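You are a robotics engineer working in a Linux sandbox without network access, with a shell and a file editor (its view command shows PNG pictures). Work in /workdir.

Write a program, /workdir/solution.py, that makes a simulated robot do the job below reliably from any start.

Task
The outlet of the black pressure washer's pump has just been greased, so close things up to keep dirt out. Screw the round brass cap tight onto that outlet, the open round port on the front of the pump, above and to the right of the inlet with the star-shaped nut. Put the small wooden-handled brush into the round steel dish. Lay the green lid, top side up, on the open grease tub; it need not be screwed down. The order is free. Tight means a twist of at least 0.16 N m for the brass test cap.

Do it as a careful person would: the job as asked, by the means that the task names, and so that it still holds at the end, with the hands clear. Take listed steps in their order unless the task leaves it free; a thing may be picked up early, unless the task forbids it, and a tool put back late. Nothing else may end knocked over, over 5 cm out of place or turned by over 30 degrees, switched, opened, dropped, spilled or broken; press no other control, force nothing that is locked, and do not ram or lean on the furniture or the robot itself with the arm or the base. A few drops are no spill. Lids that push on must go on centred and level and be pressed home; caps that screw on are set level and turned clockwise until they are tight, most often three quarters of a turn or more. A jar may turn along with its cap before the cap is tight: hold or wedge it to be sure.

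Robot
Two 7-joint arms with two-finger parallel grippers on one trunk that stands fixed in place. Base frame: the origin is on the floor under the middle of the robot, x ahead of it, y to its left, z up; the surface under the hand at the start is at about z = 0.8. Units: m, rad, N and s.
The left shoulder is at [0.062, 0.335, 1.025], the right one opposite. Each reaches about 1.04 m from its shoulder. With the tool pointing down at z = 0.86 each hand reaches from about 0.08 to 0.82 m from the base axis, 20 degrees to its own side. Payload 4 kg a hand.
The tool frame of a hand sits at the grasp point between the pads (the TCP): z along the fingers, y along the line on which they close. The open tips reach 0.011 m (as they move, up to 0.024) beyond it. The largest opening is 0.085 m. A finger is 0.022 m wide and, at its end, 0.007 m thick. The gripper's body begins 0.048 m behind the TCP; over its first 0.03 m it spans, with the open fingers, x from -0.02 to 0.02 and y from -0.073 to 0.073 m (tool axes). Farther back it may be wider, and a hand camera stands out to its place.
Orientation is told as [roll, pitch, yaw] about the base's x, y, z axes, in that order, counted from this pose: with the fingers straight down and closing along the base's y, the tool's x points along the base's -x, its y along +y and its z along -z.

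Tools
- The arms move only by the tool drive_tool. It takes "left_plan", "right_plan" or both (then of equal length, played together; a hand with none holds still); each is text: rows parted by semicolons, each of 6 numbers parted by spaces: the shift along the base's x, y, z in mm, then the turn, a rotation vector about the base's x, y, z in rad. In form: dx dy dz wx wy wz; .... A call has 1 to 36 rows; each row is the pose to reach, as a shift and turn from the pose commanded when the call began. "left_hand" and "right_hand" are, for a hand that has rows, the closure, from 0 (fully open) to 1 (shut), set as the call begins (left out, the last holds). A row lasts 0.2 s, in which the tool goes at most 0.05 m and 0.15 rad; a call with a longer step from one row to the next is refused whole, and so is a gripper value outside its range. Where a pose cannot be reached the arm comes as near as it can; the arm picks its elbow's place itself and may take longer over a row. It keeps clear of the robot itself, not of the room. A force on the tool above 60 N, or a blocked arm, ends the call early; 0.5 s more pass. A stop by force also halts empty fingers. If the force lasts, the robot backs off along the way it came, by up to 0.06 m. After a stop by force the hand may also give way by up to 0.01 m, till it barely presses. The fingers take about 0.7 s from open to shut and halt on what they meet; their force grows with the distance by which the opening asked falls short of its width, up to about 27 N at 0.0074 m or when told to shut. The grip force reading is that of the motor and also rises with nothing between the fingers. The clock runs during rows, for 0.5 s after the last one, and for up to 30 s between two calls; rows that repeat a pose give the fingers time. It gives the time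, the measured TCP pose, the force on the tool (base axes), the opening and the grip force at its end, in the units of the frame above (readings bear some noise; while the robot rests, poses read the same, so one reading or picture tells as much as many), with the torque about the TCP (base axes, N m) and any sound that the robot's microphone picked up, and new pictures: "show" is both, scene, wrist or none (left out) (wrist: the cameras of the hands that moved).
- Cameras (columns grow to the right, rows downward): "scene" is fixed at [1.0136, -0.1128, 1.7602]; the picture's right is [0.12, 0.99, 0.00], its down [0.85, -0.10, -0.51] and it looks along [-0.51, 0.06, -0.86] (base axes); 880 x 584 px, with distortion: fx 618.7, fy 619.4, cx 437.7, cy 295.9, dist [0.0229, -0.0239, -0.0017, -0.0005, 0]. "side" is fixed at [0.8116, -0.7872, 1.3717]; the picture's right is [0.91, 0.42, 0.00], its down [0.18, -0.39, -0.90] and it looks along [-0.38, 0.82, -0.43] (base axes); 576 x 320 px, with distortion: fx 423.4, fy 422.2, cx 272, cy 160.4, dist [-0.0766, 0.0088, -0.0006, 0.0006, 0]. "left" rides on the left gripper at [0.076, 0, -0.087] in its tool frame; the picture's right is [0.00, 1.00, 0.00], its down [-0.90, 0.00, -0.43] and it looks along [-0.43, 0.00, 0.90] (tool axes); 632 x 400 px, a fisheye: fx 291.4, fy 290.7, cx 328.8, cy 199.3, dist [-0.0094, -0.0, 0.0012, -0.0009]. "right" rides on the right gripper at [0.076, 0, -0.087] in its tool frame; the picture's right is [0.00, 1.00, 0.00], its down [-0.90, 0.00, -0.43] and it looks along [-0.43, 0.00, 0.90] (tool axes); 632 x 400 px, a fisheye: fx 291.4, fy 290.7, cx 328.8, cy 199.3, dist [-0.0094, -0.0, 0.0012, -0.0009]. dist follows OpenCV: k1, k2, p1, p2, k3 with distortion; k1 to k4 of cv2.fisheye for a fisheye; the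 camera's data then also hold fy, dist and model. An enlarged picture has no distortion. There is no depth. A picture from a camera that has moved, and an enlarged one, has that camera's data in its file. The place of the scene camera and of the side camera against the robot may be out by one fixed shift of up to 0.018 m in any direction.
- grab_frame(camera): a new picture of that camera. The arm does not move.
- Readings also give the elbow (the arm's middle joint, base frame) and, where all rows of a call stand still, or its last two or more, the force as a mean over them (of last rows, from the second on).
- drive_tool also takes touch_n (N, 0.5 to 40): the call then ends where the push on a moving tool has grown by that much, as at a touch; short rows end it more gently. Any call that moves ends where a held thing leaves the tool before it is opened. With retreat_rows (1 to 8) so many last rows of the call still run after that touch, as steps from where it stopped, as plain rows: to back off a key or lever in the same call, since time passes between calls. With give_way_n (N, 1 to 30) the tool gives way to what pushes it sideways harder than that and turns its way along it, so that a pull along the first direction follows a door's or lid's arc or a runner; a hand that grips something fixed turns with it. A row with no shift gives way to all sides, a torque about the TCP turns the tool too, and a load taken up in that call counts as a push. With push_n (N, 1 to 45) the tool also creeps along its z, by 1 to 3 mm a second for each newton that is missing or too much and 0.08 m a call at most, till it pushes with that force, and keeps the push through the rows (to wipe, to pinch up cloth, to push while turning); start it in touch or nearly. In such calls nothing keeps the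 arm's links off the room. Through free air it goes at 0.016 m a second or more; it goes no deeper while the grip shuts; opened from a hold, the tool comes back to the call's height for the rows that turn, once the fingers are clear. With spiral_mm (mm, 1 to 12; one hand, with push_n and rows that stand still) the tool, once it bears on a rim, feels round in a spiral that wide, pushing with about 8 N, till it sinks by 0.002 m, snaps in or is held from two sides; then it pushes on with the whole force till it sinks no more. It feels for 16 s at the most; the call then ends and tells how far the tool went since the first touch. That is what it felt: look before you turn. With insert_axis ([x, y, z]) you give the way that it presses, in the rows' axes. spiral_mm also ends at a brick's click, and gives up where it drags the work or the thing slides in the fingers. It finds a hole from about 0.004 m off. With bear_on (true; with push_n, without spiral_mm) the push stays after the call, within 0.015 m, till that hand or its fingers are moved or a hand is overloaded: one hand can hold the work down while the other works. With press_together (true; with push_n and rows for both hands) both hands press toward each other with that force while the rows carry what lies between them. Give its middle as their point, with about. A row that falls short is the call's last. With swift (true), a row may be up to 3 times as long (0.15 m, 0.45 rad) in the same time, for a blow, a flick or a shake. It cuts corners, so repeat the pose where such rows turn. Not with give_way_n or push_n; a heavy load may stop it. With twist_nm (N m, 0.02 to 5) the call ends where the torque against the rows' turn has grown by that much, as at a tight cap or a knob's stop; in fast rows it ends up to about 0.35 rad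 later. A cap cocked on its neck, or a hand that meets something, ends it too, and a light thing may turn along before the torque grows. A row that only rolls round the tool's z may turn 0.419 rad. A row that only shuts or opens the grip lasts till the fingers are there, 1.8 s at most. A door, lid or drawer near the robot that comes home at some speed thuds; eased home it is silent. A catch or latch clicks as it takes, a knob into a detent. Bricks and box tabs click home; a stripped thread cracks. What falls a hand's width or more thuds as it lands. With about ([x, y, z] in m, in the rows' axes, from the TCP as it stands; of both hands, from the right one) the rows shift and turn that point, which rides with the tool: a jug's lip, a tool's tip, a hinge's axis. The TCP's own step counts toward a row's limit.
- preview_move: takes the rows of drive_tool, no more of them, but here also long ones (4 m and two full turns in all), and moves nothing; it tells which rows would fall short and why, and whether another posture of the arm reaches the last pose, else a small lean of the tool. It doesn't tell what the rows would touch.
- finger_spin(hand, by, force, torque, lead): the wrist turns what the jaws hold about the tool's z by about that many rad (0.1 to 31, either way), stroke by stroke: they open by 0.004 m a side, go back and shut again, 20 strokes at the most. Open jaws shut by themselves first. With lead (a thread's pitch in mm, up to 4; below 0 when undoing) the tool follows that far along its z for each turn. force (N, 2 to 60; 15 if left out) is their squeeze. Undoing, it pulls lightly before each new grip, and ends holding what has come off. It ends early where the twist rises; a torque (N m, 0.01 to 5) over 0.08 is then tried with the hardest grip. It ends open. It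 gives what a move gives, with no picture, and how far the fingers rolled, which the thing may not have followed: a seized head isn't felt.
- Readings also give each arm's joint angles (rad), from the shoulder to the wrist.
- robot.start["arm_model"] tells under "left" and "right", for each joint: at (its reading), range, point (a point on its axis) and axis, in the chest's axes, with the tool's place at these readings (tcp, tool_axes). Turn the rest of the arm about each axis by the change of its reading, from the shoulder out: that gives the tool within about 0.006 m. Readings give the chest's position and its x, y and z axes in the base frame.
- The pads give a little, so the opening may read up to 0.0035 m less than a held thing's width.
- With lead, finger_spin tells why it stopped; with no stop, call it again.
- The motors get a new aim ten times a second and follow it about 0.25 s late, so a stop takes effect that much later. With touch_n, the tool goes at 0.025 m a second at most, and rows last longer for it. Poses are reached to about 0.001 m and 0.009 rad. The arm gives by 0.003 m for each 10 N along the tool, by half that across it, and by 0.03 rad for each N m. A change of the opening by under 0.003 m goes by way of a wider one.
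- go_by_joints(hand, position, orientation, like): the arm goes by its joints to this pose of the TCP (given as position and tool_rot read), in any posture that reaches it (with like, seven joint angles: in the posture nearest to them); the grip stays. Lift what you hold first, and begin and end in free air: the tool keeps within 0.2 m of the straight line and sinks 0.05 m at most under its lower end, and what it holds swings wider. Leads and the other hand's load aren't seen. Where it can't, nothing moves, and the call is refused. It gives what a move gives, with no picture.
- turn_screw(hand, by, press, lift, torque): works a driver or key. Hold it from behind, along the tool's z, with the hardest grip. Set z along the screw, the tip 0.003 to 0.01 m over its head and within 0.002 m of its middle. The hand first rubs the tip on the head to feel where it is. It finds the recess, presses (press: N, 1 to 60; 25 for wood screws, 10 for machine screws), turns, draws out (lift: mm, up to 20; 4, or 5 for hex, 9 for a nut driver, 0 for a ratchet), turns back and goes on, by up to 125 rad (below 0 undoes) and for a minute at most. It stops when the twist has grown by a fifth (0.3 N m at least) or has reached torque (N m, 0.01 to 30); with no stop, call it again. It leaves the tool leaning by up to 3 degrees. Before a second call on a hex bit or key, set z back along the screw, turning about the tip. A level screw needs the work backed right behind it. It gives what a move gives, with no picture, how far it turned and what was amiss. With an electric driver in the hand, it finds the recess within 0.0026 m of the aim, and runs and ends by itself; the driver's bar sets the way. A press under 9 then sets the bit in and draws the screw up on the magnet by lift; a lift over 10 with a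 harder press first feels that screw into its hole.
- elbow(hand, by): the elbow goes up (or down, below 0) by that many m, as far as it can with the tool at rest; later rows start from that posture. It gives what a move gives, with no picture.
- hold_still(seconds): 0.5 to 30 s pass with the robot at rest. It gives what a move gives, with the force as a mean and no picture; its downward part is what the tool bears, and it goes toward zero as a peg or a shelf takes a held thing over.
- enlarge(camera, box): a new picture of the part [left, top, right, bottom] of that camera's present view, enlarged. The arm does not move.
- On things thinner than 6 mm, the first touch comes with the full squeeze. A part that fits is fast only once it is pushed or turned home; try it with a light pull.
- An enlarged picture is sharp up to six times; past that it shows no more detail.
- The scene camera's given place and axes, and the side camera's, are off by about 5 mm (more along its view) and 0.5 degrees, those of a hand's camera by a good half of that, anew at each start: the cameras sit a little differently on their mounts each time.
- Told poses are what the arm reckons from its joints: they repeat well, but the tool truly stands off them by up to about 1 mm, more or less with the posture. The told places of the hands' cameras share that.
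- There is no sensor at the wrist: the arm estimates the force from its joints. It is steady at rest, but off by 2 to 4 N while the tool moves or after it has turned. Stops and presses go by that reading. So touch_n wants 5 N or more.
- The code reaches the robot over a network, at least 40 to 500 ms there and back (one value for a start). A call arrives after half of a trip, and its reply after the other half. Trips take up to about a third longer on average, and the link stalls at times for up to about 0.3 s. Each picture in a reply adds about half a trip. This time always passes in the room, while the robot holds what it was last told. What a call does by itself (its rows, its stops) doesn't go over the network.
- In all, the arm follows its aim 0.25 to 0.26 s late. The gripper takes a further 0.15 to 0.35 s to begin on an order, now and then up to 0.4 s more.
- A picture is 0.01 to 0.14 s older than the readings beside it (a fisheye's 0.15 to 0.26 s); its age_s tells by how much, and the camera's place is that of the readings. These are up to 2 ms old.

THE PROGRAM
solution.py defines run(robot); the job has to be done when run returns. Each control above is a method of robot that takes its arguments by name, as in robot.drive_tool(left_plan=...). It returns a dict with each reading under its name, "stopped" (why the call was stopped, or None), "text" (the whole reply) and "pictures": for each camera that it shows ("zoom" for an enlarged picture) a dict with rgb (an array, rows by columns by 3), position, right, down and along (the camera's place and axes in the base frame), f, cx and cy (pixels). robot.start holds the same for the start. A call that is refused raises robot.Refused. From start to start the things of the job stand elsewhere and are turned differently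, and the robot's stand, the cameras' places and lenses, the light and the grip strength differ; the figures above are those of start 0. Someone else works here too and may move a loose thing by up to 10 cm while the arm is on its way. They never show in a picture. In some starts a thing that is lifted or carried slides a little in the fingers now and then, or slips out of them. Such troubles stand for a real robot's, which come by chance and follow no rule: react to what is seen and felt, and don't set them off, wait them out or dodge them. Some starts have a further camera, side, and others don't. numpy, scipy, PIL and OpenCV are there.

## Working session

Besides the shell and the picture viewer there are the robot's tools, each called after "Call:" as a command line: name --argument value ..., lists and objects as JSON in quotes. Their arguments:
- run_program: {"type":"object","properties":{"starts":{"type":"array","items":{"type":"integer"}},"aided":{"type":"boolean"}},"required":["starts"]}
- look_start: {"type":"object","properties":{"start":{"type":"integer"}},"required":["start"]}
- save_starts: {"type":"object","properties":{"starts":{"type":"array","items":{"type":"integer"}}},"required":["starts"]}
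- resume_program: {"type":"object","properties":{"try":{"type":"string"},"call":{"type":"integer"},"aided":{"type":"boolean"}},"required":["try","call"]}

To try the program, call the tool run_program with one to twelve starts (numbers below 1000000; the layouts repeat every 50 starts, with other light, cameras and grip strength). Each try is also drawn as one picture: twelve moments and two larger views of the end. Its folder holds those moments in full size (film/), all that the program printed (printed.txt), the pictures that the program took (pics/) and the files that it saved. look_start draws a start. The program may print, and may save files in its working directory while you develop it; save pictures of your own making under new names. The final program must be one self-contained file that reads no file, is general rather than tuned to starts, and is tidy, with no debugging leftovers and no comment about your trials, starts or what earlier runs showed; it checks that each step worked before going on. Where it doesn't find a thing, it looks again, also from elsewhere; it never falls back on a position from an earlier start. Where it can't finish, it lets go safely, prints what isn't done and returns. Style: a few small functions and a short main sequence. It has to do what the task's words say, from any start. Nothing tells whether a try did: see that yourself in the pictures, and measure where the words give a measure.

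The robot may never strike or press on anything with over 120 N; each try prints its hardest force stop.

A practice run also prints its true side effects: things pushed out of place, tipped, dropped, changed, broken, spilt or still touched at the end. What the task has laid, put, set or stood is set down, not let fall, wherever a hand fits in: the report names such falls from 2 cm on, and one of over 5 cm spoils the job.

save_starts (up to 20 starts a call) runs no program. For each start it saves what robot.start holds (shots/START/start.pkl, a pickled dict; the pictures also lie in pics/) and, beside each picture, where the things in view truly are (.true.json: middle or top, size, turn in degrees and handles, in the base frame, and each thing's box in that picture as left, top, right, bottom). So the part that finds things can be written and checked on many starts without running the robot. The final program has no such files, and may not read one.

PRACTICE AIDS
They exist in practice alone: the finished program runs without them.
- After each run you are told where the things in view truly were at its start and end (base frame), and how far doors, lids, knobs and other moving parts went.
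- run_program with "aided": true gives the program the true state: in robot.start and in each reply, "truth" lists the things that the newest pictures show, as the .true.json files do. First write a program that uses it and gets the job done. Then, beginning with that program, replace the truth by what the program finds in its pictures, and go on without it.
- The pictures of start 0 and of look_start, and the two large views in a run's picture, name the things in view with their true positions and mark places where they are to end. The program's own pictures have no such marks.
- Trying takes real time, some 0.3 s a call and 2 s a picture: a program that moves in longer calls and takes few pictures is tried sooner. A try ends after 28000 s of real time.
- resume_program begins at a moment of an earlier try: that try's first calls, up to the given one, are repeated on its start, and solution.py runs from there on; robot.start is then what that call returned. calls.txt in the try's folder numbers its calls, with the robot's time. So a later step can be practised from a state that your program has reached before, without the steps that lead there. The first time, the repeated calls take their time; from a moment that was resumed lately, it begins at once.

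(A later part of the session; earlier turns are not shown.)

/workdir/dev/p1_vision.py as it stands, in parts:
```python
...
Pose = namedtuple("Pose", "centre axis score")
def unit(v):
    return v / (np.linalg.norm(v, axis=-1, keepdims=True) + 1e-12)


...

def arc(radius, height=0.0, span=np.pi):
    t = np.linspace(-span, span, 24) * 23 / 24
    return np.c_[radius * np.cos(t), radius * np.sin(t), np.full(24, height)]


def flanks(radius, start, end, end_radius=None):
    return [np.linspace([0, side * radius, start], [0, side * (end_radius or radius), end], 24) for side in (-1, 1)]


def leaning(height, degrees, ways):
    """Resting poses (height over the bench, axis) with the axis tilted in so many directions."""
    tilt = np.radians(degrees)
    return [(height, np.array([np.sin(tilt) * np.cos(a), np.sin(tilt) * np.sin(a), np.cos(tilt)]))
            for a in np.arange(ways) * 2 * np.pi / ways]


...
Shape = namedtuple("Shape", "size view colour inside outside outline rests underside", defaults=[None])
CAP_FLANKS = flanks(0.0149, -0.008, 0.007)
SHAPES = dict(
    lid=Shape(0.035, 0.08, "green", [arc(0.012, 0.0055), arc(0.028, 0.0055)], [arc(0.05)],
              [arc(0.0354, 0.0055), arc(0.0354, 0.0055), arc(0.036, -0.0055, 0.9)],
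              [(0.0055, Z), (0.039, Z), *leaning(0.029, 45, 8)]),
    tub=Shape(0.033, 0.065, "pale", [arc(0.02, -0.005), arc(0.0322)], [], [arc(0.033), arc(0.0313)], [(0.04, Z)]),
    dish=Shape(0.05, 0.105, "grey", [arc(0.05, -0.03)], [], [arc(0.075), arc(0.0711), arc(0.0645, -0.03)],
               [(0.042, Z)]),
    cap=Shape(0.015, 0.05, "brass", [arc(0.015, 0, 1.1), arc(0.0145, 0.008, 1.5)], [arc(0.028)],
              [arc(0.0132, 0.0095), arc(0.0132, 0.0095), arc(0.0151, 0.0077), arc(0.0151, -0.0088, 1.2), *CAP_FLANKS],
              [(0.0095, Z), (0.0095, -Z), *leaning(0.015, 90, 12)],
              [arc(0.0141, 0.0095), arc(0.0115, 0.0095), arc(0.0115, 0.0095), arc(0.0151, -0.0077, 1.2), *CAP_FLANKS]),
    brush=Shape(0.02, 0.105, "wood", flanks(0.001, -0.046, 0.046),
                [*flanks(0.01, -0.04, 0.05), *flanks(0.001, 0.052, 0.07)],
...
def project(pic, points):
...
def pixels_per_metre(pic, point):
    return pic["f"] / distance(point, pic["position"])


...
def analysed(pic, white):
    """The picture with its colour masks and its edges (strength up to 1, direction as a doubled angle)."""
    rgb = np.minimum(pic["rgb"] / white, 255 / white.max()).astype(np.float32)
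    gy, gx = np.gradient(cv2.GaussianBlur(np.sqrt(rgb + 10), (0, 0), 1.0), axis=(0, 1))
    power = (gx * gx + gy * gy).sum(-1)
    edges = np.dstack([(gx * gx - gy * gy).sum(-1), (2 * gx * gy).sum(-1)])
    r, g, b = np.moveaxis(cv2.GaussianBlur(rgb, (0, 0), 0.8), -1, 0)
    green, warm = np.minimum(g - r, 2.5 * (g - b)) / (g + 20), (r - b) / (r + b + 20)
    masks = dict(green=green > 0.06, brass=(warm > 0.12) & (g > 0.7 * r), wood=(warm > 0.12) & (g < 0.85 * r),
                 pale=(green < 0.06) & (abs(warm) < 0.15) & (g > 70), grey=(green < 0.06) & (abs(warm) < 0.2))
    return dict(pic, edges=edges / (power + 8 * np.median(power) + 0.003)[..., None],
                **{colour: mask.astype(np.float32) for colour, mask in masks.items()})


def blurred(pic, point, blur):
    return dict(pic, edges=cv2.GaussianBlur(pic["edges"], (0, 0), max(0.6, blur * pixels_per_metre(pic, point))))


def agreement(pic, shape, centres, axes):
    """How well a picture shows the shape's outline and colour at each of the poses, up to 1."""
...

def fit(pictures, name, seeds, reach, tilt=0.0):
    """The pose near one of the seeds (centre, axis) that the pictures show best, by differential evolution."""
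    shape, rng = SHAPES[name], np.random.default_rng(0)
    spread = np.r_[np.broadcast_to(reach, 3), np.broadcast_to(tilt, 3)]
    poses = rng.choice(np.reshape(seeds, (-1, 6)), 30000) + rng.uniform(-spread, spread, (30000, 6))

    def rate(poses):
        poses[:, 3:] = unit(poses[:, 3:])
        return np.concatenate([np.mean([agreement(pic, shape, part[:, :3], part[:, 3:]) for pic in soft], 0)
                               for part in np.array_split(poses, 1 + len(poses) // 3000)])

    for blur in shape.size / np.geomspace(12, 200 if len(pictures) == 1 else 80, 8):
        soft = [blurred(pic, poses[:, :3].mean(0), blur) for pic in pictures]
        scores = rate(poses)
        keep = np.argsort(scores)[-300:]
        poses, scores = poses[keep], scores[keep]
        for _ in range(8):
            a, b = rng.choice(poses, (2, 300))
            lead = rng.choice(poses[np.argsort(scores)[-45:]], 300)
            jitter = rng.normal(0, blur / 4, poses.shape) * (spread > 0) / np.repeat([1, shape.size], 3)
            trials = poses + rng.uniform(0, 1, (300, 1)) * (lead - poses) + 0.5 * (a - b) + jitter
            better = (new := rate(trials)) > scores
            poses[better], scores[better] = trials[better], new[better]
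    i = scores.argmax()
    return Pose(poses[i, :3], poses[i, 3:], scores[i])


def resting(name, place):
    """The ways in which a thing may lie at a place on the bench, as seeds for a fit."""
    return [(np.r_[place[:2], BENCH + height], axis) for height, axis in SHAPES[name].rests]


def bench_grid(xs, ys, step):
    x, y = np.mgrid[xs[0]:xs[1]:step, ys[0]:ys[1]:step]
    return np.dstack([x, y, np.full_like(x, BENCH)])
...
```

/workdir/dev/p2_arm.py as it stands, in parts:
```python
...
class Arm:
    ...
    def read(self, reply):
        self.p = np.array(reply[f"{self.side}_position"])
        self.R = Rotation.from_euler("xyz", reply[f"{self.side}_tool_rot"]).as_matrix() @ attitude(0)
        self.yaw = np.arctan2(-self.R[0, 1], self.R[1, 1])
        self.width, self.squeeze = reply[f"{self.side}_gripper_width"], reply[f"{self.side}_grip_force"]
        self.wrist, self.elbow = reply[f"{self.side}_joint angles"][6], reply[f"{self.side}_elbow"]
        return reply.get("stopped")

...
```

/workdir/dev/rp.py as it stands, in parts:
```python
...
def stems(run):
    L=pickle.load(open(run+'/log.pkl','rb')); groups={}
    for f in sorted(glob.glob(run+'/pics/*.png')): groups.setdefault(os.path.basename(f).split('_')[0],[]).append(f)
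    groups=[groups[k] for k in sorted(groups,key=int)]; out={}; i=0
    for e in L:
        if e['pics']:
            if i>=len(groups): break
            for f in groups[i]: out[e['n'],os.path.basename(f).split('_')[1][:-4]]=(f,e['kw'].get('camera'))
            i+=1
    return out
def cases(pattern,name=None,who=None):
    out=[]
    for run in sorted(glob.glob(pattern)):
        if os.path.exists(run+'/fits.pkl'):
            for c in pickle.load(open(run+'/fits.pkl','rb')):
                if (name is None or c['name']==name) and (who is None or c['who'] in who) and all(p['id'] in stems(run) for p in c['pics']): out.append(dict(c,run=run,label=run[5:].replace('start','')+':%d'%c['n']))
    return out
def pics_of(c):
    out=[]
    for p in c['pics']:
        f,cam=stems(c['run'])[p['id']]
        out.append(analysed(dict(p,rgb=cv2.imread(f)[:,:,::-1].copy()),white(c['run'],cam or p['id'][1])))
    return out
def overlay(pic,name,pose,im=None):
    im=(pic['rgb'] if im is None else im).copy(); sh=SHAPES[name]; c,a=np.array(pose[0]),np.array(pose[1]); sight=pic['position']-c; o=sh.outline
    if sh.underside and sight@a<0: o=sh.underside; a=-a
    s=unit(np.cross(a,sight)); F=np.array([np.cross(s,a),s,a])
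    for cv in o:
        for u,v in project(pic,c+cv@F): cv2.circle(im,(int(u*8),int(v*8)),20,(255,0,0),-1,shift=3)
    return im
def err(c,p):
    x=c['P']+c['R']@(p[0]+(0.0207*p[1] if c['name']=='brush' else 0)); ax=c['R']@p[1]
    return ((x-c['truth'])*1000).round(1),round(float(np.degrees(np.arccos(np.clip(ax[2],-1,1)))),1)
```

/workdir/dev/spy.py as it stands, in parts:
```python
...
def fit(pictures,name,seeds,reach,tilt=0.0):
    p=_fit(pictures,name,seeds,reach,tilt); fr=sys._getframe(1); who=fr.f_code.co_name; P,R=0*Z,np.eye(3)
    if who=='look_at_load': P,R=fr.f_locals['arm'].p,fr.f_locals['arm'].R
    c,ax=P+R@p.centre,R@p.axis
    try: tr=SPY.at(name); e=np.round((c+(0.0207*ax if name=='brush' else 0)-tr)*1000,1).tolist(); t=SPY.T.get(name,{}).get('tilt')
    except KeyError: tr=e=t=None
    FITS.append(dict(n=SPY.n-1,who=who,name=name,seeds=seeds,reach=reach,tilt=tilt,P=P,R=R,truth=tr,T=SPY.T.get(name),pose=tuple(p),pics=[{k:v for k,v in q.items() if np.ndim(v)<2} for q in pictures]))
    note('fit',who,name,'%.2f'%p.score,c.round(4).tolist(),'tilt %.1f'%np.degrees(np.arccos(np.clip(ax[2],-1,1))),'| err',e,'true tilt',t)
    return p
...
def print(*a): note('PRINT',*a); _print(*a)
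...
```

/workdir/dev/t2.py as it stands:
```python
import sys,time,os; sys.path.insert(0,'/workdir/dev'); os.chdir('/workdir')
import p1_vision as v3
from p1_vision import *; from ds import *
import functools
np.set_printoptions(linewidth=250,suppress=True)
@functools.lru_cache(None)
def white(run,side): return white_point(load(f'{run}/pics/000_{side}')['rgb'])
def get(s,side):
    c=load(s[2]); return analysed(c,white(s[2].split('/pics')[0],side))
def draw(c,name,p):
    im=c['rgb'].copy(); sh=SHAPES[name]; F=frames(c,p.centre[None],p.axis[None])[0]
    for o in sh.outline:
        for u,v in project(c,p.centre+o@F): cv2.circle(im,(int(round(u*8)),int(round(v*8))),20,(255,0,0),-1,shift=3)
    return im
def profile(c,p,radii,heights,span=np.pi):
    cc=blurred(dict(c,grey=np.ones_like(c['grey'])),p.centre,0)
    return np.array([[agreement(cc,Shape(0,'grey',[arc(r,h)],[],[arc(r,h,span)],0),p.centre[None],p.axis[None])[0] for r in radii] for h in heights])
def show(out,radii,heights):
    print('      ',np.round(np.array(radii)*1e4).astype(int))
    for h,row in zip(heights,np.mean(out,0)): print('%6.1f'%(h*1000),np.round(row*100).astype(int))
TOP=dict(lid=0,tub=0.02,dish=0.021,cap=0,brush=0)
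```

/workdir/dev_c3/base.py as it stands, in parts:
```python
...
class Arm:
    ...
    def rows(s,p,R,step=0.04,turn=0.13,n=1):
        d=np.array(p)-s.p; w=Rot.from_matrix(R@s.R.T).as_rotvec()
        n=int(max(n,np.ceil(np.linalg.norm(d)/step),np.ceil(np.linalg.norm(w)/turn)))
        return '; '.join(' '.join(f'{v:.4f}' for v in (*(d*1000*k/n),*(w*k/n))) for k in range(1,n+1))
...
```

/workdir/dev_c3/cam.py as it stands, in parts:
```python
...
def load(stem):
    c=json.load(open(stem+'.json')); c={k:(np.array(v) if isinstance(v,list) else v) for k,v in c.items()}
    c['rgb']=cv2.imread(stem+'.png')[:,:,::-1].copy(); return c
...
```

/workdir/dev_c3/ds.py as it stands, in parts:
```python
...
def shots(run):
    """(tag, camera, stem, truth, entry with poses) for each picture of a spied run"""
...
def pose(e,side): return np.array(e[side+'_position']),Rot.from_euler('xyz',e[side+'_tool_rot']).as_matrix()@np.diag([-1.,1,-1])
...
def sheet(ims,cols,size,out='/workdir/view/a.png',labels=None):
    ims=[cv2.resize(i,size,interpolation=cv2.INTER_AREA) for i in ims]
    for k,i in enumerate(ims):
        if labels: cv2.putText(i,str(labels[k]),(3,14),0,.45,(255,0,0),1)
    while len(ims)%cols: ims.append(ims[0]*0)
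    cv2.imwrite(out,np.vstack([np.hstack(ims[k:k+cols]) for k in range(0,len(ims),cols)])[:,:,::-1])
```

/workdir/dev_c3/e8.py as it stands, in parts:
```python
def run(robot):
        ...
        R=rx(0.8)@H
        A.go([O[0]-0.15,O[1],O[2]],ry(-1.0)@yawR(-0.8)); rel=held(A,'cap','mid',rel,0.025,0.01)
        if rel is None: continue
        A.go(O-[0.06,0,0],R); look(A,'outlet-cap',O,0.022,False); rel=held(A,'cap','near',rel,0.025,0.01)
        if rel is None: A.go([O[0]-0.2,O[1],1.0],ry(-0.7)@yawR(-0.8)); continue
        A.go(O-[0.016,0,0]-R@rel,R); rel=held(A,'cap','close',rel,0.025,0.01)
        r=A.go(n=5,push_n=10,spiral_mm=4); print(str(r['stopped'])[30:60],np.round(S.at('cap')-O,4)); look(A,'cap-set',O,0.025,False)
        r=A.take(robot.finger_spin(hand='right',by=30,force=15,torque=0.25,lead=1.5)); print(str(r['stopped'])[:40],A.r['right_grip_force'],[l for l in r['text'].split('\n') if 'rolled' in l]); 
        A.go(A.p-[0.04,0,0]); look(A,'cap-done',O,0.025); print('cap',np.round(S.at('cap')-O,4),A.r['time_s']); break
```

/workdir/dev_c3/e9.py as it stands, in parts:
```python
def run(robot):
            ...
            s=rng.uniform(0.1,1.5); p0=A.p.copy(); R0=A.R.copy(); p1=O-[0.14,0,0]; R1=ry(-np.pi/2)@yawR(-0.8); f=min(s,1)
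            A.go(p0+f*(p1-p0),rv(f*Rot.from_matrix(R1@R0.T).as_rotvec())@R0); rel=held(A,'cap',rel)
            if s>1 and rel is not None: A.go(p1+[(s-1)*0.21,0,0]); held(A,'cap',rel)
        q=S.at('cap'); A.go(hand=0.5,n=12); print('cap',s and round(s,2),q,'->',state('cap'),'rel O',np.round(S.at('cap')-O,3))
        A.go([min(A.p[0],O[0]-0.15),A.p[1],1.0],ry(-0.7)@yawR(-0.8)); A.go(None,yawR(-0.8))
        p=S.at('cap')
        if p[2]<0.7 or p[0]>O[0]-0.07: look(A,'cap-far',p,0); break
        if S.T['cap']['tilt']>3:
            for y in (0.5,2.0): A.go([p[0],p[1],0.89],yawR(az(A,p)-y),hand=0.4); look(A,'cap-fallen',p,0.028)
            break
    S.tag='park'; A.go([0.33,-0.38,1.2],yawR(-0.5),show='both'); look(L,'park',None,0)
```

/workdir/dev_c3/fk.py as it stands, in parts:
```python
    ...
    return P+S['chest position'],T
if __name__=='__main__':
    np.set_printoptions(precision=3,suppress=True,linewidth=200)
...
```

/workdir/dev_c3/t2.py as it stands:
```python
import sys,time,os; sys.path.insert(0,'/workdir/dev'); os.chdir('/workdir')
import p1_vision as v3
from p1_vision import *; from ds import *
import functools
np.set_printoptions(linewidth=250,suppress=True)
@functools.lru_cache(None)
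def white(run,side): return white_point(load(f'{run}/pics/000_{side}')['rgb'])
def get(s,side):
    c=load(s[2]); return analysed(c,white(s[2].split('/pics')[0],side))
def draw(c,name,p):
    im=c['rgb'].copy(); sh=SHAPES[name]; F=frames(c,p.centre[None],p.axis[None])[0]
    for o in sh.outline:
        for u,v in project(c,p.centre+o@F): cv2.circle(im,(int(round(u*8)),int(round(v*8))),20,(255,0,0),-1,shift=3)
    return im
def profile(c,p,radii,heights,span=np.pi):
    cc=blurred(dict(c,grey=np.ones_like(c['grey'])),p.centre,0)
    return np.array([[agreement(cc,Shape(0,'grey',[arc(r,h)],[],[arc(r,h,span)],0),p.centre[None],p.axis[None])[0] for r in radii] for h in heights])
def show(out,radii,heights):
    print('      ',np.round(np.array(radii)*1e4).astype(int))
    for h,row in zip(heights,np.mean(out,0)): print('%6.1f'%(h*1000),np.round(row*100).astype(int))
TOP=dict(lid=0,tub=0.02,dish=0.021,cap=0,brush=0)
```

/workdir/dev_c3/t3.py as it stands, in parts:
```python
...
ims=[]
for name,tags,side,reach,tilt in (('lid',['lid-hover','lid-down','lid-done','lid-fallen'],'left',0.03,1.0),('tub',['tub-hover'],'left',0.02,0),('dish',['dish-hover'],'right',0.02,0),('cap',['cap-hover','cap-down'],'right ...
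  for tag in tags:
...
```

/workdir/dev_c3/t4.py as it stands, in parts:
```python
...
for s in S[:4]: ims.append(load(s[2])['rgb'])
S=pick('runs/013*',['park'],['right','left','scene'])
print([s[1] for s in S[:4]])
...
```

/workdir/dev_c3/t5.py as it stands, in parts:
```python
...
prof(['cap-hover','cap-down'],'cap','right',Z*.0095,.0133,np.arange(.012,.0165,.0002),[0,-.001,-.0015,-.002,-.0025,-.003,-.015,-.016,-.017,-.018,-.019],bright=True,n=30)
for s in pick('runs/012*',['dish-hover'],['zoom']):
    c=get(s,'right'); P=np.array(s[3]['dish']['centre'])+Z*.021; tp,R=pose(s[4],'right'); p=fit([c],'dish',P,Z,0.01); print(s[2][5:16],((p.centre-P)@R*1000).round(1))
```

View /workdir/view/a.png

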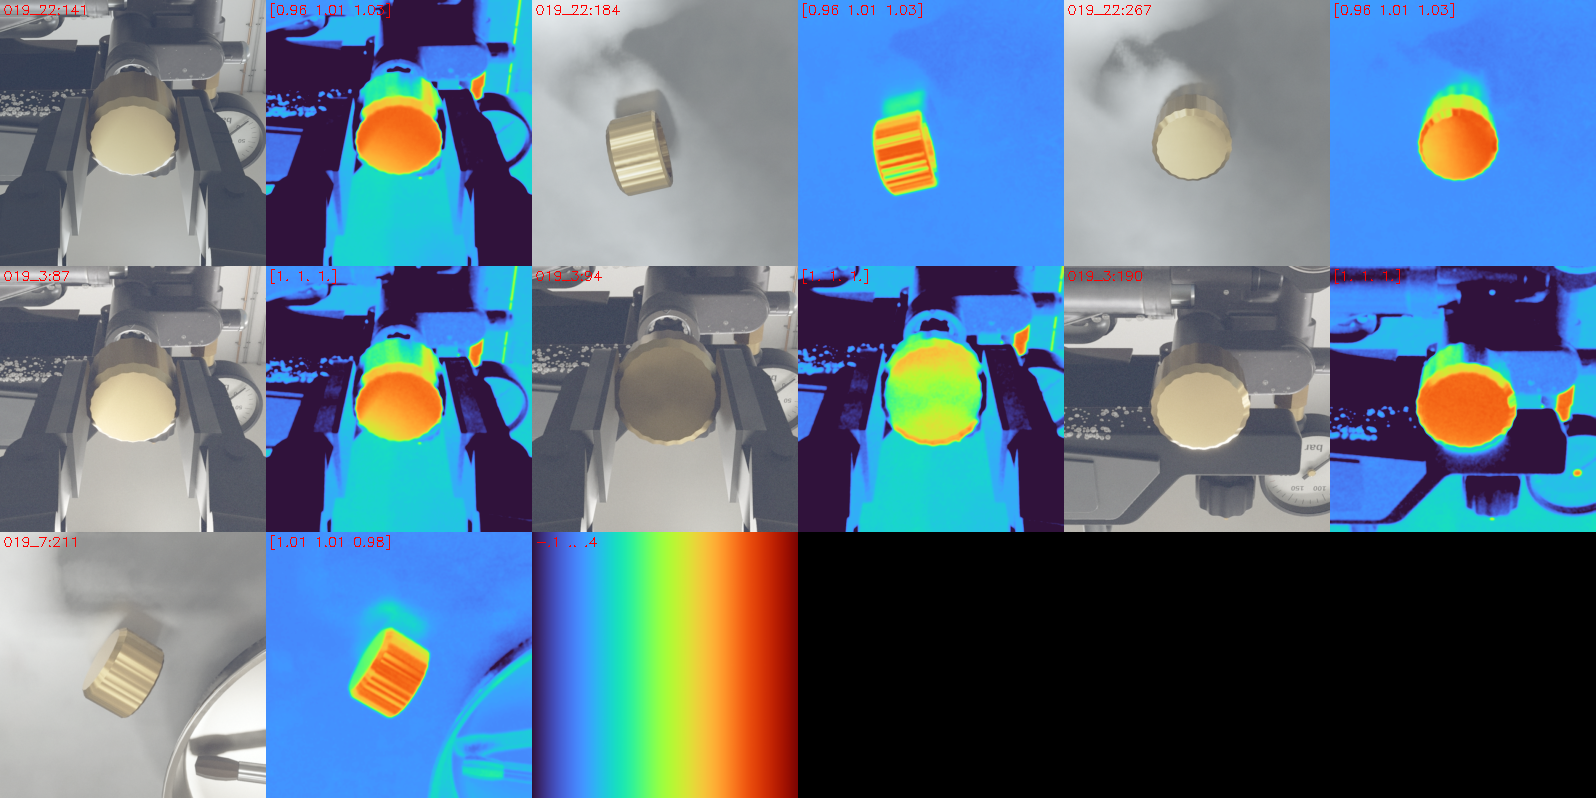

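```bash
cd /workdir && cat > dev/t13.py <<'E'
import os; os.environ['OMP_NUM_THREADS']='1'; os.environ['OPENBLAS_NUM_THREADS']='1'
from rp import *
import multiprocessing as mp
cv2.setNumThreads(1)
def uniq(C):
    out=[];seen=set()
    for c in C:
        k=(c['run'],c['who'],tuple(np.round(c['truth']/.004)),round(c['T']['tilt']/4) if c['T'] else 0)
        if k not in seen: seen.add(k); out.append(c)
    return out
def old(pattern,tag,n):
    out=[]
    for r in sorted(glob.glob(pattern)):
        if not os.path.exists(r+'/log.pkl'): continue
        S=[s for s in shots(r) if s[0]==tag and s[1]=='zoom']
        for k in range(0,len(S)-n+1,n):
            s=S[k]; t=np.array(s[3]['cap']['centre']); p,R=pose(s[4],'right')
            c=dict(run=r,label=r[5:].replace('start','')+':'+tag,old=S[k:k+n],truth=t,T=s[3]['cap'],name='cap',P=0*Z,R=np.eye(3),who='old')
            if n==2: c.update(seeds=resting('cap',t+[.008,-.006,0]),reach=[.025,.025,.008],tilt=.2)
            elif tag=='cap-near': c.update(P=p,R=R,seeds=[(np.array([0,0,.018+d]),-Z) for d in np.arange(-.04,.011,.005)],reach=[.005,.005,.003],tilt=[.15,0,.15])
            else: c.update(seeds=[(t+[-.003,.002,.002],-X)],reach=.015,tilt=0.)
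            out.append(c)
    return out
def P(c):
    if 'old' not in c: return pics_of(c)
    return [dict(q,position=(q['position']-c['P'])@c['R'],**{k:q[k]@c['R'] for k in('right','down','along')}) for q in (get(s,'right') for s in c['old'])]
def one(c): return tuple(v3.fit(P(c),c['name'],c['seeds'],c['reach'],c['tilt']))
def capset():
    C=uniq([c for c in cases('runs/019*','cap',['find','look_at_load','<genexpr>']) if c['truth'] is not None and (c['who']!='<genexpr>' or c['truth'][2]>.9)])
    return C+old('runs/013*','cap-fallen',2)+old('runs/012*','cap-hover',2)[::2]+old('runs/012*','cap-near',1)[::2]+old('runs/012*','cap-done',1)[::2]
def evaluate(C,verbose=True):
    t0=time.time()
    with mp.Pool(2) as pool: res=pool.map(one,C,1)
    bad=0; rows=[]
    for c,p in zip(C,res):
        e,t=err(c,p); tt=c['T']['tilt'] if c['T'] else t
        if c['name']=='brush': tt=t
        b=np.linalg.norm(e)>(12 if 'old' in c else 4.5) or abs(t-tt)>7; bad+=b; rows.append((c['who'],np.linalg.norm(e),abs(t-tt),p[2]))
        if verbose==2 or (verbose and b): print('BAD' if b else '   ',c['label'],c['who'],'%.2f'%p[2],e,t,tt)
    for w in sorted({r[0] for r in rows}):
        a=np.array([r[1:] for r in rows if r[0]==w]); print('  %-12s n=%d err med %.1f max %.1f tilt med %.1f max %.1f score min %.2f med %.2f'%(w,len(a),np.median(a[:,0]),a[:,0].max(),np.median(a[:,1]),a[:,1].max(),a[:,2].min(),np.median(a[:,2])))
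    print('bad',bad,'of',len(C),'time %.0f'%(time.time()-t0),flush=True); return res
def sheet_of(C,res,cols=8,size=200):
    ims=[];lab=[]
    for c,p in zip(C,res):
        for q in P(c): ims.append(overlay(q,c['name'],p)); lab.append(c['label'][2:16]+' %.2f'%p[2])
    sheet(ims,cols,(size,size),labels=lab)
if __name__=='__main__': evaluate(capset(),2)
E
python - <<'E'
def sub(f,a,b):
    s=open(f).read(); assert s.count(a)==1,(f,a,s.count(a)); open(f,'w').write(s.replace(a,b))
f='/workdir/dev/p1_vision.py'
sub(f,'''def arc(radius, height=0.0, span=np.pi):
    t = np.linspace(-span, span, 24) * 23 / 24
''','''def arc(radius, height=0.0, span=np.pi, middle=0.0):
    t = middle + np.linspace(-span, span, 24) * 23 / 24
''')
sub(f,'''def leaning(''','''def silhouette(radius, half):
    return [arc(radius, half, 1.6, np.pi), arc(radius, -half, 1.3), *flanks(radius, -half, half)]


def leaning(''')
sub(f,'''CAP_FLANKS = flanks(0.0149, -0.008, 0.007)
''','')
sub(f,'''    cap=Shape(0.015, 0.05, "brass", [arc(0.015, 0, 1.1), arc(0.0145, 0.008, 1.5)], [arc(0.028)],
              [arc(0.0132, 0.0095), arc(0.0132, 0.0095), arc(0.0151, 0.0077), arc(0.0151, -0.0088, 1.2), *CAP_FLANKS],
              [(0.0095, Z), (0.0095, -Z), *leaning(0.015, 90, 12)],
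              [arc(0.0141, 0.0095), arc(0.0115, 0.0095), arc(0.0115, 0.0095), arc(0.0151, -0.0077, 1.2), *CAP_FLANKS]),
''','''    cap=Shape(0.015, 0.05, "brass", silhouette(0.012, 0.007), silhouette(0.019, 0.0125),
              [arc(0.0132, 0.0095), arc(0.0151, 0.0077, 1.5), *silhouette(0.015, 0.0082)],
              [(0.0095, Z), (0.0095, -Z), *leaning(0.015, 90, 12)],
              [arc(0.0115, 0.0095), arc(0.0141, 0.0095), *silhouette(0.015, 0.0082)]),
''')
sub(f,"brass=(warm > 0.12) & (g > 0.7 * r)","brass=np.clip(12 * warm - 0.3, 0, 1) * (g > 0.6 * r)")
E
cd dev; python t13.py
```

```text
BAD 019_22:132 find 0.52 [ 0.3 -1.   3.1] 174.3 0
BAD 019_22:141 look_at_load 0.48 [11.2 -1.6 12.4] 91.5 90
BAD 019_22:148 look_at_load 0.39 [ 1.5 -2.2 -1. ] 114.4 140
BAD 019_22:155 look_at_load 0.34 [-1.1 -1.2 -5.6] 97.1 148
    019_22:184 find 0.50 [ 0.  -1.9  1.9] 90.1 90
    019_22:267 find 0.68 [ 0.6 -0.8  1.9] 2.2 0
    019_22:291 find 0.71 [ 0.4 -1.3  2.9] 1.7 0
    019_22:370 find 0.69 [-0.3 -0.7  2.6] 1.5 0
BAD 019_22:386 look_at_load 0.38 [ 8.6 -1.5  4.3] 104.9 125
BAD 019_22:393 look_at_load 0.40 [ 9.6 -2.1  4. ] 104.9 132
    019_22:421 find 0.70 [-0.1 -1.1  2.5] 1.7 0
BAD 019_22:437 look_at_load 0.45 [ 8.5 -1.6 10.2] 99.5 99
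    019_22:459 find 0.64 [ 0.2 -1.3  1.1] 2.1 0
    019_22:477 <genexpr> 0.58 [-2.  -1.5 -0.6] 90.0 90
    019_22:484 <genexpr> 0.56 [-2.3 -1.4 -0.9] 90.0 90
BAD 019_3:78 find 0.47 [ 1.  -0.4  1.8] 174.6 0
BAD 019_3:87 look_at_load 0.45 [ 9.9 -0.  11. ] 90.0 90
    019_3:94 look_at_load 0.43 [-0.6 -0.5  0.6] 110.0 110
    019_3:121 find 0.62 [0.9 0.3 2. ] 1.2 0
BAD 019_3:137 look_at_load 0.36 [ 2.3 -0.4  3. ] 110.2 118
    019_3:172 find 0.57 [ 0.7 -0.3  1.6] 2.2 0
    019_3:181 look_at_load 0.51 [-1.4  0.2 -0.2] 89.5 90
    019_3:190 <genexpr> 0.52 [-2.6  0.3 -0.9] 90.0 90
    019_33:184 find 0.67 [ 0.8 -0.4  2.6] 1.2 0
BAD 019_33:193 look_at_load 0.47 [12.   1.  12.7] 91.1 90
BAD 019_33:200 look_at_load 0.36 [-0.8  0.8  0.3] 112.0 137
BAD 019_33:207 look_at_load 0.36 [ 2.7  0.7 -4.7] 91.3 157
    019_33:230 find 0.47 [ 1.8 -0.3  2.8] 90.3 90
    019_33:253 find 0.68 [ 1.1 -0.6  3. ] 1.6 0
BAD 019_33:269 look_at_load 0.37 [2.1 1.6 3.9] 106.4 116
BAD 019_33:276 look_at_load 0.38 [4.1 0.9 3.2] 112.7 121
    019_33:304 find 0.70 [ 1.  -0.2  2.9] 1.3 0
BAD 019_33:313 look_at_load 0.48 [11.1  1.2 12.9] 92.9 90
BAD 019_33:320 look_at_load 0.50 [10.6  1.1 12.6] 96.6 94
    019_33:342 find 0.73 [ 0.6 -0.4  2.9] 1.3 0
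    019_33:369 find 0.70 [1.  0.1 2.6] 1.3 0
BAD 019_33:415 look_at_load 0.37 [7.8 0.6 9.1] 100.8 104
    019_33:437 find 0.73 [ 1.2 -0.2  3. ] 1.9 0
BAD 019_33:453 look_at_load 0.35 [ 0.4  0.9 -4.6] 98.1 148
    019_33:489 find 0.50 [ 0.6 -1.   2.3] 92.4 90
BAD 019_33:639 look_at_load 0.14 [-5.9  1.1 -2.9] 105.9 179
    019_33:662 find 0.50 [ 1.3 -0.4  3.8] 92.1 90
    019_33:685 find 0.73 [0.9 0.1 2.9] 1.8 0
BAD 019_33:755 look_at_load 0.30 [-1.9  1.2  2.4] 82.3 91
BAD 019_33:787 look_at_load 0.46 [12.7  1.1 13.9] 94.0 90
BAD 019_33:794 look_at_load 0.40 [9.4 1.6 5.8] 104.5 124
BAD 019_33:801 look_at_load 0.36 [1.3 1.6 1.2] 112.0 133
    019_33:867 find 0.73 [1.6 0.2 3.3] 1.8 0
BAD 019_33:883 look_at_load 0.35 [-1.   0.9 -4.7] 98.8 148
    019_7:126 find 0.53 [1.2 0.9 2.5] 4.4 0
BAD 019_7:181 find 0.32 [ 0.5 -0.8  0.3] 32.9 90
    013_10:cap-fallen old 0.35 [-1.8 -0.4 -3.4] 178.0 180
BAD 013_12:cap-fallen old 0.01 [ 164.2  -61.4 -144.3] 63.0 90
BAD 013_14:cap-fallen old 0.19 [ 0.2 -3.2 -7.7] 70.6 111
BAD 013_15:cap-fallen old 0.34 [-0.3 -0.9 -3.1] 170.5 180
BAD 013_17:cap-fallen old 0.19 [  4.   -3.5 -11.2] 3.9 90
BAD 013_18:cap-fallen old 0.21 [ 4.8 -1.9 -4.5] 42.7 90
BAD 013_19:cap-fallen old 0.01 [  37.    -8.  -124.3] 35.9 62
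BAD 012_2:cap-hover old 0.30 [ 0.2 -0.6  6. ] 171.6 0
BAD 012_4:cap-hover old 0.25 [ 2.   2.9 -2.5] 12.3 0
BAD 012_6:cap-hover old 0.33 [-0.1 -0.4  2.2] 177.4 0
    012_8:cap-hover old 0.34 [-1.3 -1.   2.8] 1.3 0
    012_2:cap-near old 0.36 [-1.2 -6.4  5.7] 89.2 90
BAD 012_4:cap-near old 0.33 [16.  -8.6 13.9] 91.0 90
    012_6:cap-near old 0.48 [ 1.5 -1.9  2.4] 88.8 90
BAD 012_8:cap-near old 0.31 [ 9.4 -9.6  7.5] 89.3 90
    012_2:cap-done old 0.43 [-10.4   0.3   2. ] 90.0 90
    012_4:cap-done old 0.44 [ 1.  -4.4  1.9] 90.0 90
    012_6:cap-done old 0.42 [ 1.8 -1.6 -3.3] 90.0 90
    012_8:cap-done old 0.34 [-3.5  1.5 -0. ] 90.0 90
  <genexpr>    n=3 err med 2.8 max 2.8 tilt med 0.0 max 0.0 score min 0.52 med 0.56
  find         n=23 err med 2.8 max 4.0 tilt med 1.8 max 174.6 score min 0.32 med 0.67
  look_at_load n=25 err med 5.8 max 18.9 tilt med 8.7 max 73.1 score min 0.14 med 0.38
  old          n=19 err med 6.0 max 227.1 tilt med 2.0 max 177.4 score min 0.01 med 0.33
bad 37 of 70 time 83
```

```bash
cd /workdir && python - <<'E'
import sys; sys.path.insert(0,'/workdir/dev')
from t2 import *
# in-hand displacement events (true), any run
for r in sorted(glob.glob('runs/01[2479]*')):
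    if not os.path.exists(r+'/log.pkl'): continue
    L=pickle.load(open(r+'/log.pkl','rb')); prev={}
    for e in L:
        if 'left_position' not in e: continue
        for side,names in (('left',['lid']),('right',['cap','brush'])):
            p,R=pose(e,side)
            for n in names:
                t=e['truth'].get(n)
                if not t: continue
                loc=(np.array(t['centre'])-p)@R*1000; held=e[side+'_grip_force']>10 and np.linalg.norm(loc)<60
                if held and n in prev and np.linalg.norm(loc-prev[n][0])>2.5 and 'start_thread' != e['tag'].split('/')[-1] and 'lower' not in e['tag']:
                    print(r[5:],e['n'],n,e['tag'][-28:],'toolz',R[:,2].round(1),'from',prev[n][0].round(0),'to',loc.round(0),'tilt',prev[n][1],t['tilt'])
                if held: prev[n]=(loc,t['tilt'])
                else: prev.pop(n,None)
E
```

```text
014_start1 37 cap  toolz [ 0.7 -0.  -0.7] from [-0.  0. 17.] to [-0.  0. 20.] tilt 0 46
014_start1 57 cap  toolz [ 0.  0. -1.] from [-1.  0. 18.] to [-1.  0. 22.] tilt 46 1
014_start10 32 lid  toolz [-0.  0. -1.] from [ 0.  0. 12.] to [  2.   0. -25.] tilt 1 3
014_start10 40 lid  toolz [-0.  0. -1.] from [ 0.  0. 12.] to [  0.   0. -25.] tilt 0 2
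014_start10 61 brush  toolz [-0.  0. -1.] from [-1. -1. 22.] to [  1. -10.  38.] tilt 23 67
014_start14 23 cap  toolz [ 1. -0.  0.] from [ 0. -0. 18.] to [-1.  0. 15.] tilt 46 90
014_start14 37 cap  toolz [ 0.7 -0.  -0.7] from [ 0.  0. 18.] to [-0. -1. 26.] tilt 0 38
014_start14 63 lid  toolz [ 0. -0. -1.] from [ 1.  1. 12.] to [ 1. -0.  8.] tilt 0 1
014_start14 64 lid  toolz [ 0.  0. -1.] from [ 1. -0.  8.] to [ 1. -0.  5.] tilt 1 1
014_start14 65 lid  toolz [-0. -0. -1.] from [ 1. -0.  5.] to [ 1. -0. -2.] tilt 1 1
014_start14 75 lid  toolz [-0. -0. -1.] from [-1. -0. 14.] to [-1. -1.  8.] tilt 1 0
014_start16 42 cap  toolz [-0. -0. -1.] from [ 0. -1. 17.] to [ 0.  1. 21.] tilt 46 0
014_start16 57 cap  toolz [-0.  0. -1.] from [-1. -1. 18.] to [ 0.  0. 22.] tilt 46 0
014_start16 68 lid  toolz [-0. -0. -1.] from [ 0.  1. 12.] to [0. 0. 8.] tilt 0 1
014_start16 78 lid  toolz [-0. -0. -1.] from [ 1.  0. 12.] to [ 1.  0. 16.] tilt 0 0
014_start7 73 lid  toolz [ 0.  0. -1.] from [ 0.  1. 13.] to [ 1.  1. 16.] tilt 1 0
014_start7 82 lid  toolz [-0.  0. -1.] from [ 0.  1. 12.] to [-0.  1. 16.] tilt 0 0
014_start8 42 cap  toolz [-0.  0. -1.] from [ 1. -0. 18.] to [ 0.  0. 22.] tilt 46 0
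017_start22 366 brush recover toolz [ 0.  0. -1.] from [42.  2. 28.] to [42.  1. 39.] tilt 157 157
019_start22 100 brush recover toolz [ 0.  0. -1.] from [21.  1. 28.] to [21. -0. 46.] tilt 81 67
019_start22 161 cap cap_outlet/start_thread/move toolz [ 1. -0. -0.] from [ 1. -1. 18.] to [-1.  2. 18.] tilt 68 153
019_start22 392 cap cap_outlet/start_thread/move toolz [1. 0. 0.] from [ 0. -1. 18.] to [-2.  2. 18.] tilt 74 132
019_start33 161 brush recover toolz [ 0.  0. -1.] from [20.  1. 28.] to [21.  0. 46.] tilt 82 67
019_start33 173 brush recover toolz [ 0.  0. -1.] from [22. -0. 28.] to [21. -1. 47.] tilt 86 67
019_start33 535 brush recover toolz [ 0.  0. -1.] from [20.  1. 28.] to [19. -1. 47.] tilt 159 157
019_start33 559 brush recover toolz [ 0.  0. -1.] from [21.  1. 28.] to [20. -2. 54.] tilt 173 157
019_start33 571 brush recover toolz [ 0.  0. -1.] from [20.  0. 28.] to [20.  1. 48.] tilt 159 157
019_start33 619 brush recover toolz [ 0.  0. -1.] from [21. -1. 28.] to [21. -0. 49.] tilt 151 157
```

```bash
cd /workdir && python - <<'E'
f='/workdir/dev/p1_vision.py'
s=open(f).read()
a=s.index('def fit('); b=s.index('def resting(')
s=s[:a]+'''def fit(pictures, name, seeds, reach, tilt=0.0):
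    """The pose near one of the seeds (centre, axis) that the pictures show best.

    Each seed starts a tribe of poses for differential evolution. As the blur lessens, the worst tribes drop out.
    """
    shape, rng = SHAPES[name], np.random.default_rng(0)
    spread = np.r_[np.broadcast_to(reach, 3), np.broadcast_to(tilt, 3)]
    seeds = np.resize(seeds, (max(len(seeds), 12), 1, 6))
    poses = seeds + rng.uniform(-spread, spread, (len(seeds), 12000 // len(seeds), 6))

    def rate(poses):
        poses[..., 3:] = unit(poses[..., 3:])
        return np.concatenate([np.mean([agreement(pic, shape, part[:, :3], part[:, 3:]) for pic in soft], 0)
                               for part in np.array_split(poses.reshape(-1, 6), 1 + poses.size // 3000)]
                              ).reshape(len(poses), -1)

    for blur, count in zip(shape.size / np.geomspace(12, 100, 7), (14, 14, 12, 10, 8, 5, 3)):
        soft = [blurred(pic, seeds.mean(0)[0, :3], blur) for pic in pictures]
        scores = rate(poses)
        tribes = np.argsort(-scores.max(1))[:count, None]
        ranked = tribes, np.argsort(-scores)[tribes, np.arange(30)]
        poses, scores, tribes = poses[ranked], scores[ranked], np.arange(len(tribes))[:, None]
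        for _ in range(100 // count):
            a, b = poses[tribes, rng.integers(30, size=(2, *scores.shape))]
            lead = poses[tribes, np.argsort(-scores)[tribes, rng.integers(5, size=scores.shape)]]
            jitter = rng.normal(0, blur / 4, poses.shape) * (spread > 0) / np.repeat([1, shape.size], 3)
            trials = poses + rng.random((*scores.shape, 1)) * (lead - poses) + 0.7 * (a - b) + jitter
            better = (new := rate(trials)) > scores
            poses[better], scores[better] = trials[better], new[better]
    best = poses.reshape(-1, 6)[scores.argmax()]
    return Pose(best[:3], best[3:], scores.max())


'''+s[b:]
open(f,'w').write(s)
E
cd dev; sed -i 's/evaluate(capset(),2)/evaluate(capset(),1)/' t13.py; python t13.py
```

```text
BAD 019_22:141 look_at_load 0.46 [11.4 -1.6 12.5] 91.1 90
BAD 019_22:148 look_at_load 0.40 [ 7.7 -2.1  4.4] 8.7 140
BAD 019_22:155 look_at_load 0.32 [-1.2 -1.1 -5.6] 97.1 148
BAD 019_22:386 look_at_load 0.36 [ 3.5 -1.3  4.1] 89.1 125
BAD 019_22:393 look_at_load 0.38 [ 2.4 -2.2  1.4] 112.5 132
BAD 019_22:437 look_at_load 0.42 [ 8.6 -1.6 10.2] 99.4 99
BAD 019_3:87 look_at_load 0.43 [10.  -0.  11.1] 89.9 90
BAD 019_3:137 look_at_load 0.34 [ 3.  -0.3  4.7] 87.8 118
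BAD 019_33:193 look_at_load 0.45 [11.9  1.  12.7] 91.0 90
BAD 019_33:200 look_at_load 0.36 [11.   0.7  4.6] 102.3 137
BAD 019_33:207 look_at_load 0.33 [ 2.7  0.8 -4.7] 91.1 157
BAD 019_33:276 look_at_load 0.37 [3.3 0.9 6.1] 89.1 121
BAD 019_33:320 look_at_load 0.47 [10.8  1.1 12.8] 96.7 94
BAD 019_33:453 look_at_load 0.34 [-2.5  1.1 -7. ] 92.3 148
BAD 019_33:639 look_at_load 0.20 [17.6 -3.9 21.2] 96.3 179
BAD 019_33:787 look_at_load 0.44 [12.5  1.1 13.8] 93.8 90
BAD 019_33:794 look_at_load 0.38 [10.6  1.5  7.6] 109.8 124
BAD 019_33:801 look_at_load 0.39 [10.2  1.5  4.4] 103.5 133
BAD 019_33:883 look_at_load 0.32 [-1.   0.9 -4.7] 98.5 148
BAD 013_12:cap-fallen old 0.01 [ 163.2  -60.4 -143.4] 120.0 90
BAD 013_14:cap-fallen old 0.25 [-0.9  0.2 -2.3] 74.7 111
BAD 013_15:cap-fallen old 0.36 [-0.3 -0.9 -3.1] 170.3 180
BAD 013_19:cap-fallen old 0.01 [  75.6  -28.  -176.1] 127.3 62
BAD 012_2:cap-hover old 0.32 [ 0.3 -0.6  5.9] 171.6 0
BAD 012_4:cap-hover old 0.26 [ 2.   3.3 -3.2] 169.5 0
BAD 012_6:cap-hover old 0.35 [-0.2 -0.4  2.4] 177.4 0
  <genexpr>    n=3 err med 2.7 max 2.9 tilt med 0.0 max 0.0 score min 0.49 med 0.52
  find         n=23 err med 2.9 max 4.0 tilt med 1.7 max 4.4 score min 0.49 med 0.70
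  look_at_load n=25 err med 7.0 max 27.8 tilt med 14.2 max 131.3 score min 0.20 med 0.38
  old          n=19 err med 3.9 max 225.5 tilt med 1.2 max 177.4 score min 0.01 med 0.36
bad 26 of 70 time 49
```

```bash
cd /workdir/dev && python - <<'E'
from t13 import *
C=[c for c in capset() if c['label'] in ('013_10:cap-fallen','013_15:cap-fallen','013_14:cap-fallen','013_17:cap-fallen','012_2:cap-hover','012_4:cap-hover','013_12:cap-fallen','013_19:cap-fallen')]
ims=[];lab=[]
for c in C:
    for q in P(c):
        u=project(q,c['truth']); h=int(.03*pixels_per_metre(q,c['truth'])); im=cv2.getRectSubPix(q['rgb'],(2*h,2*h),(float(u[0]),float(u[1]))); ims.append(im); lab.append(c['label'])
sheet(ims,6,(266,266),labels=lab)
E
```

```text
(no output)
```

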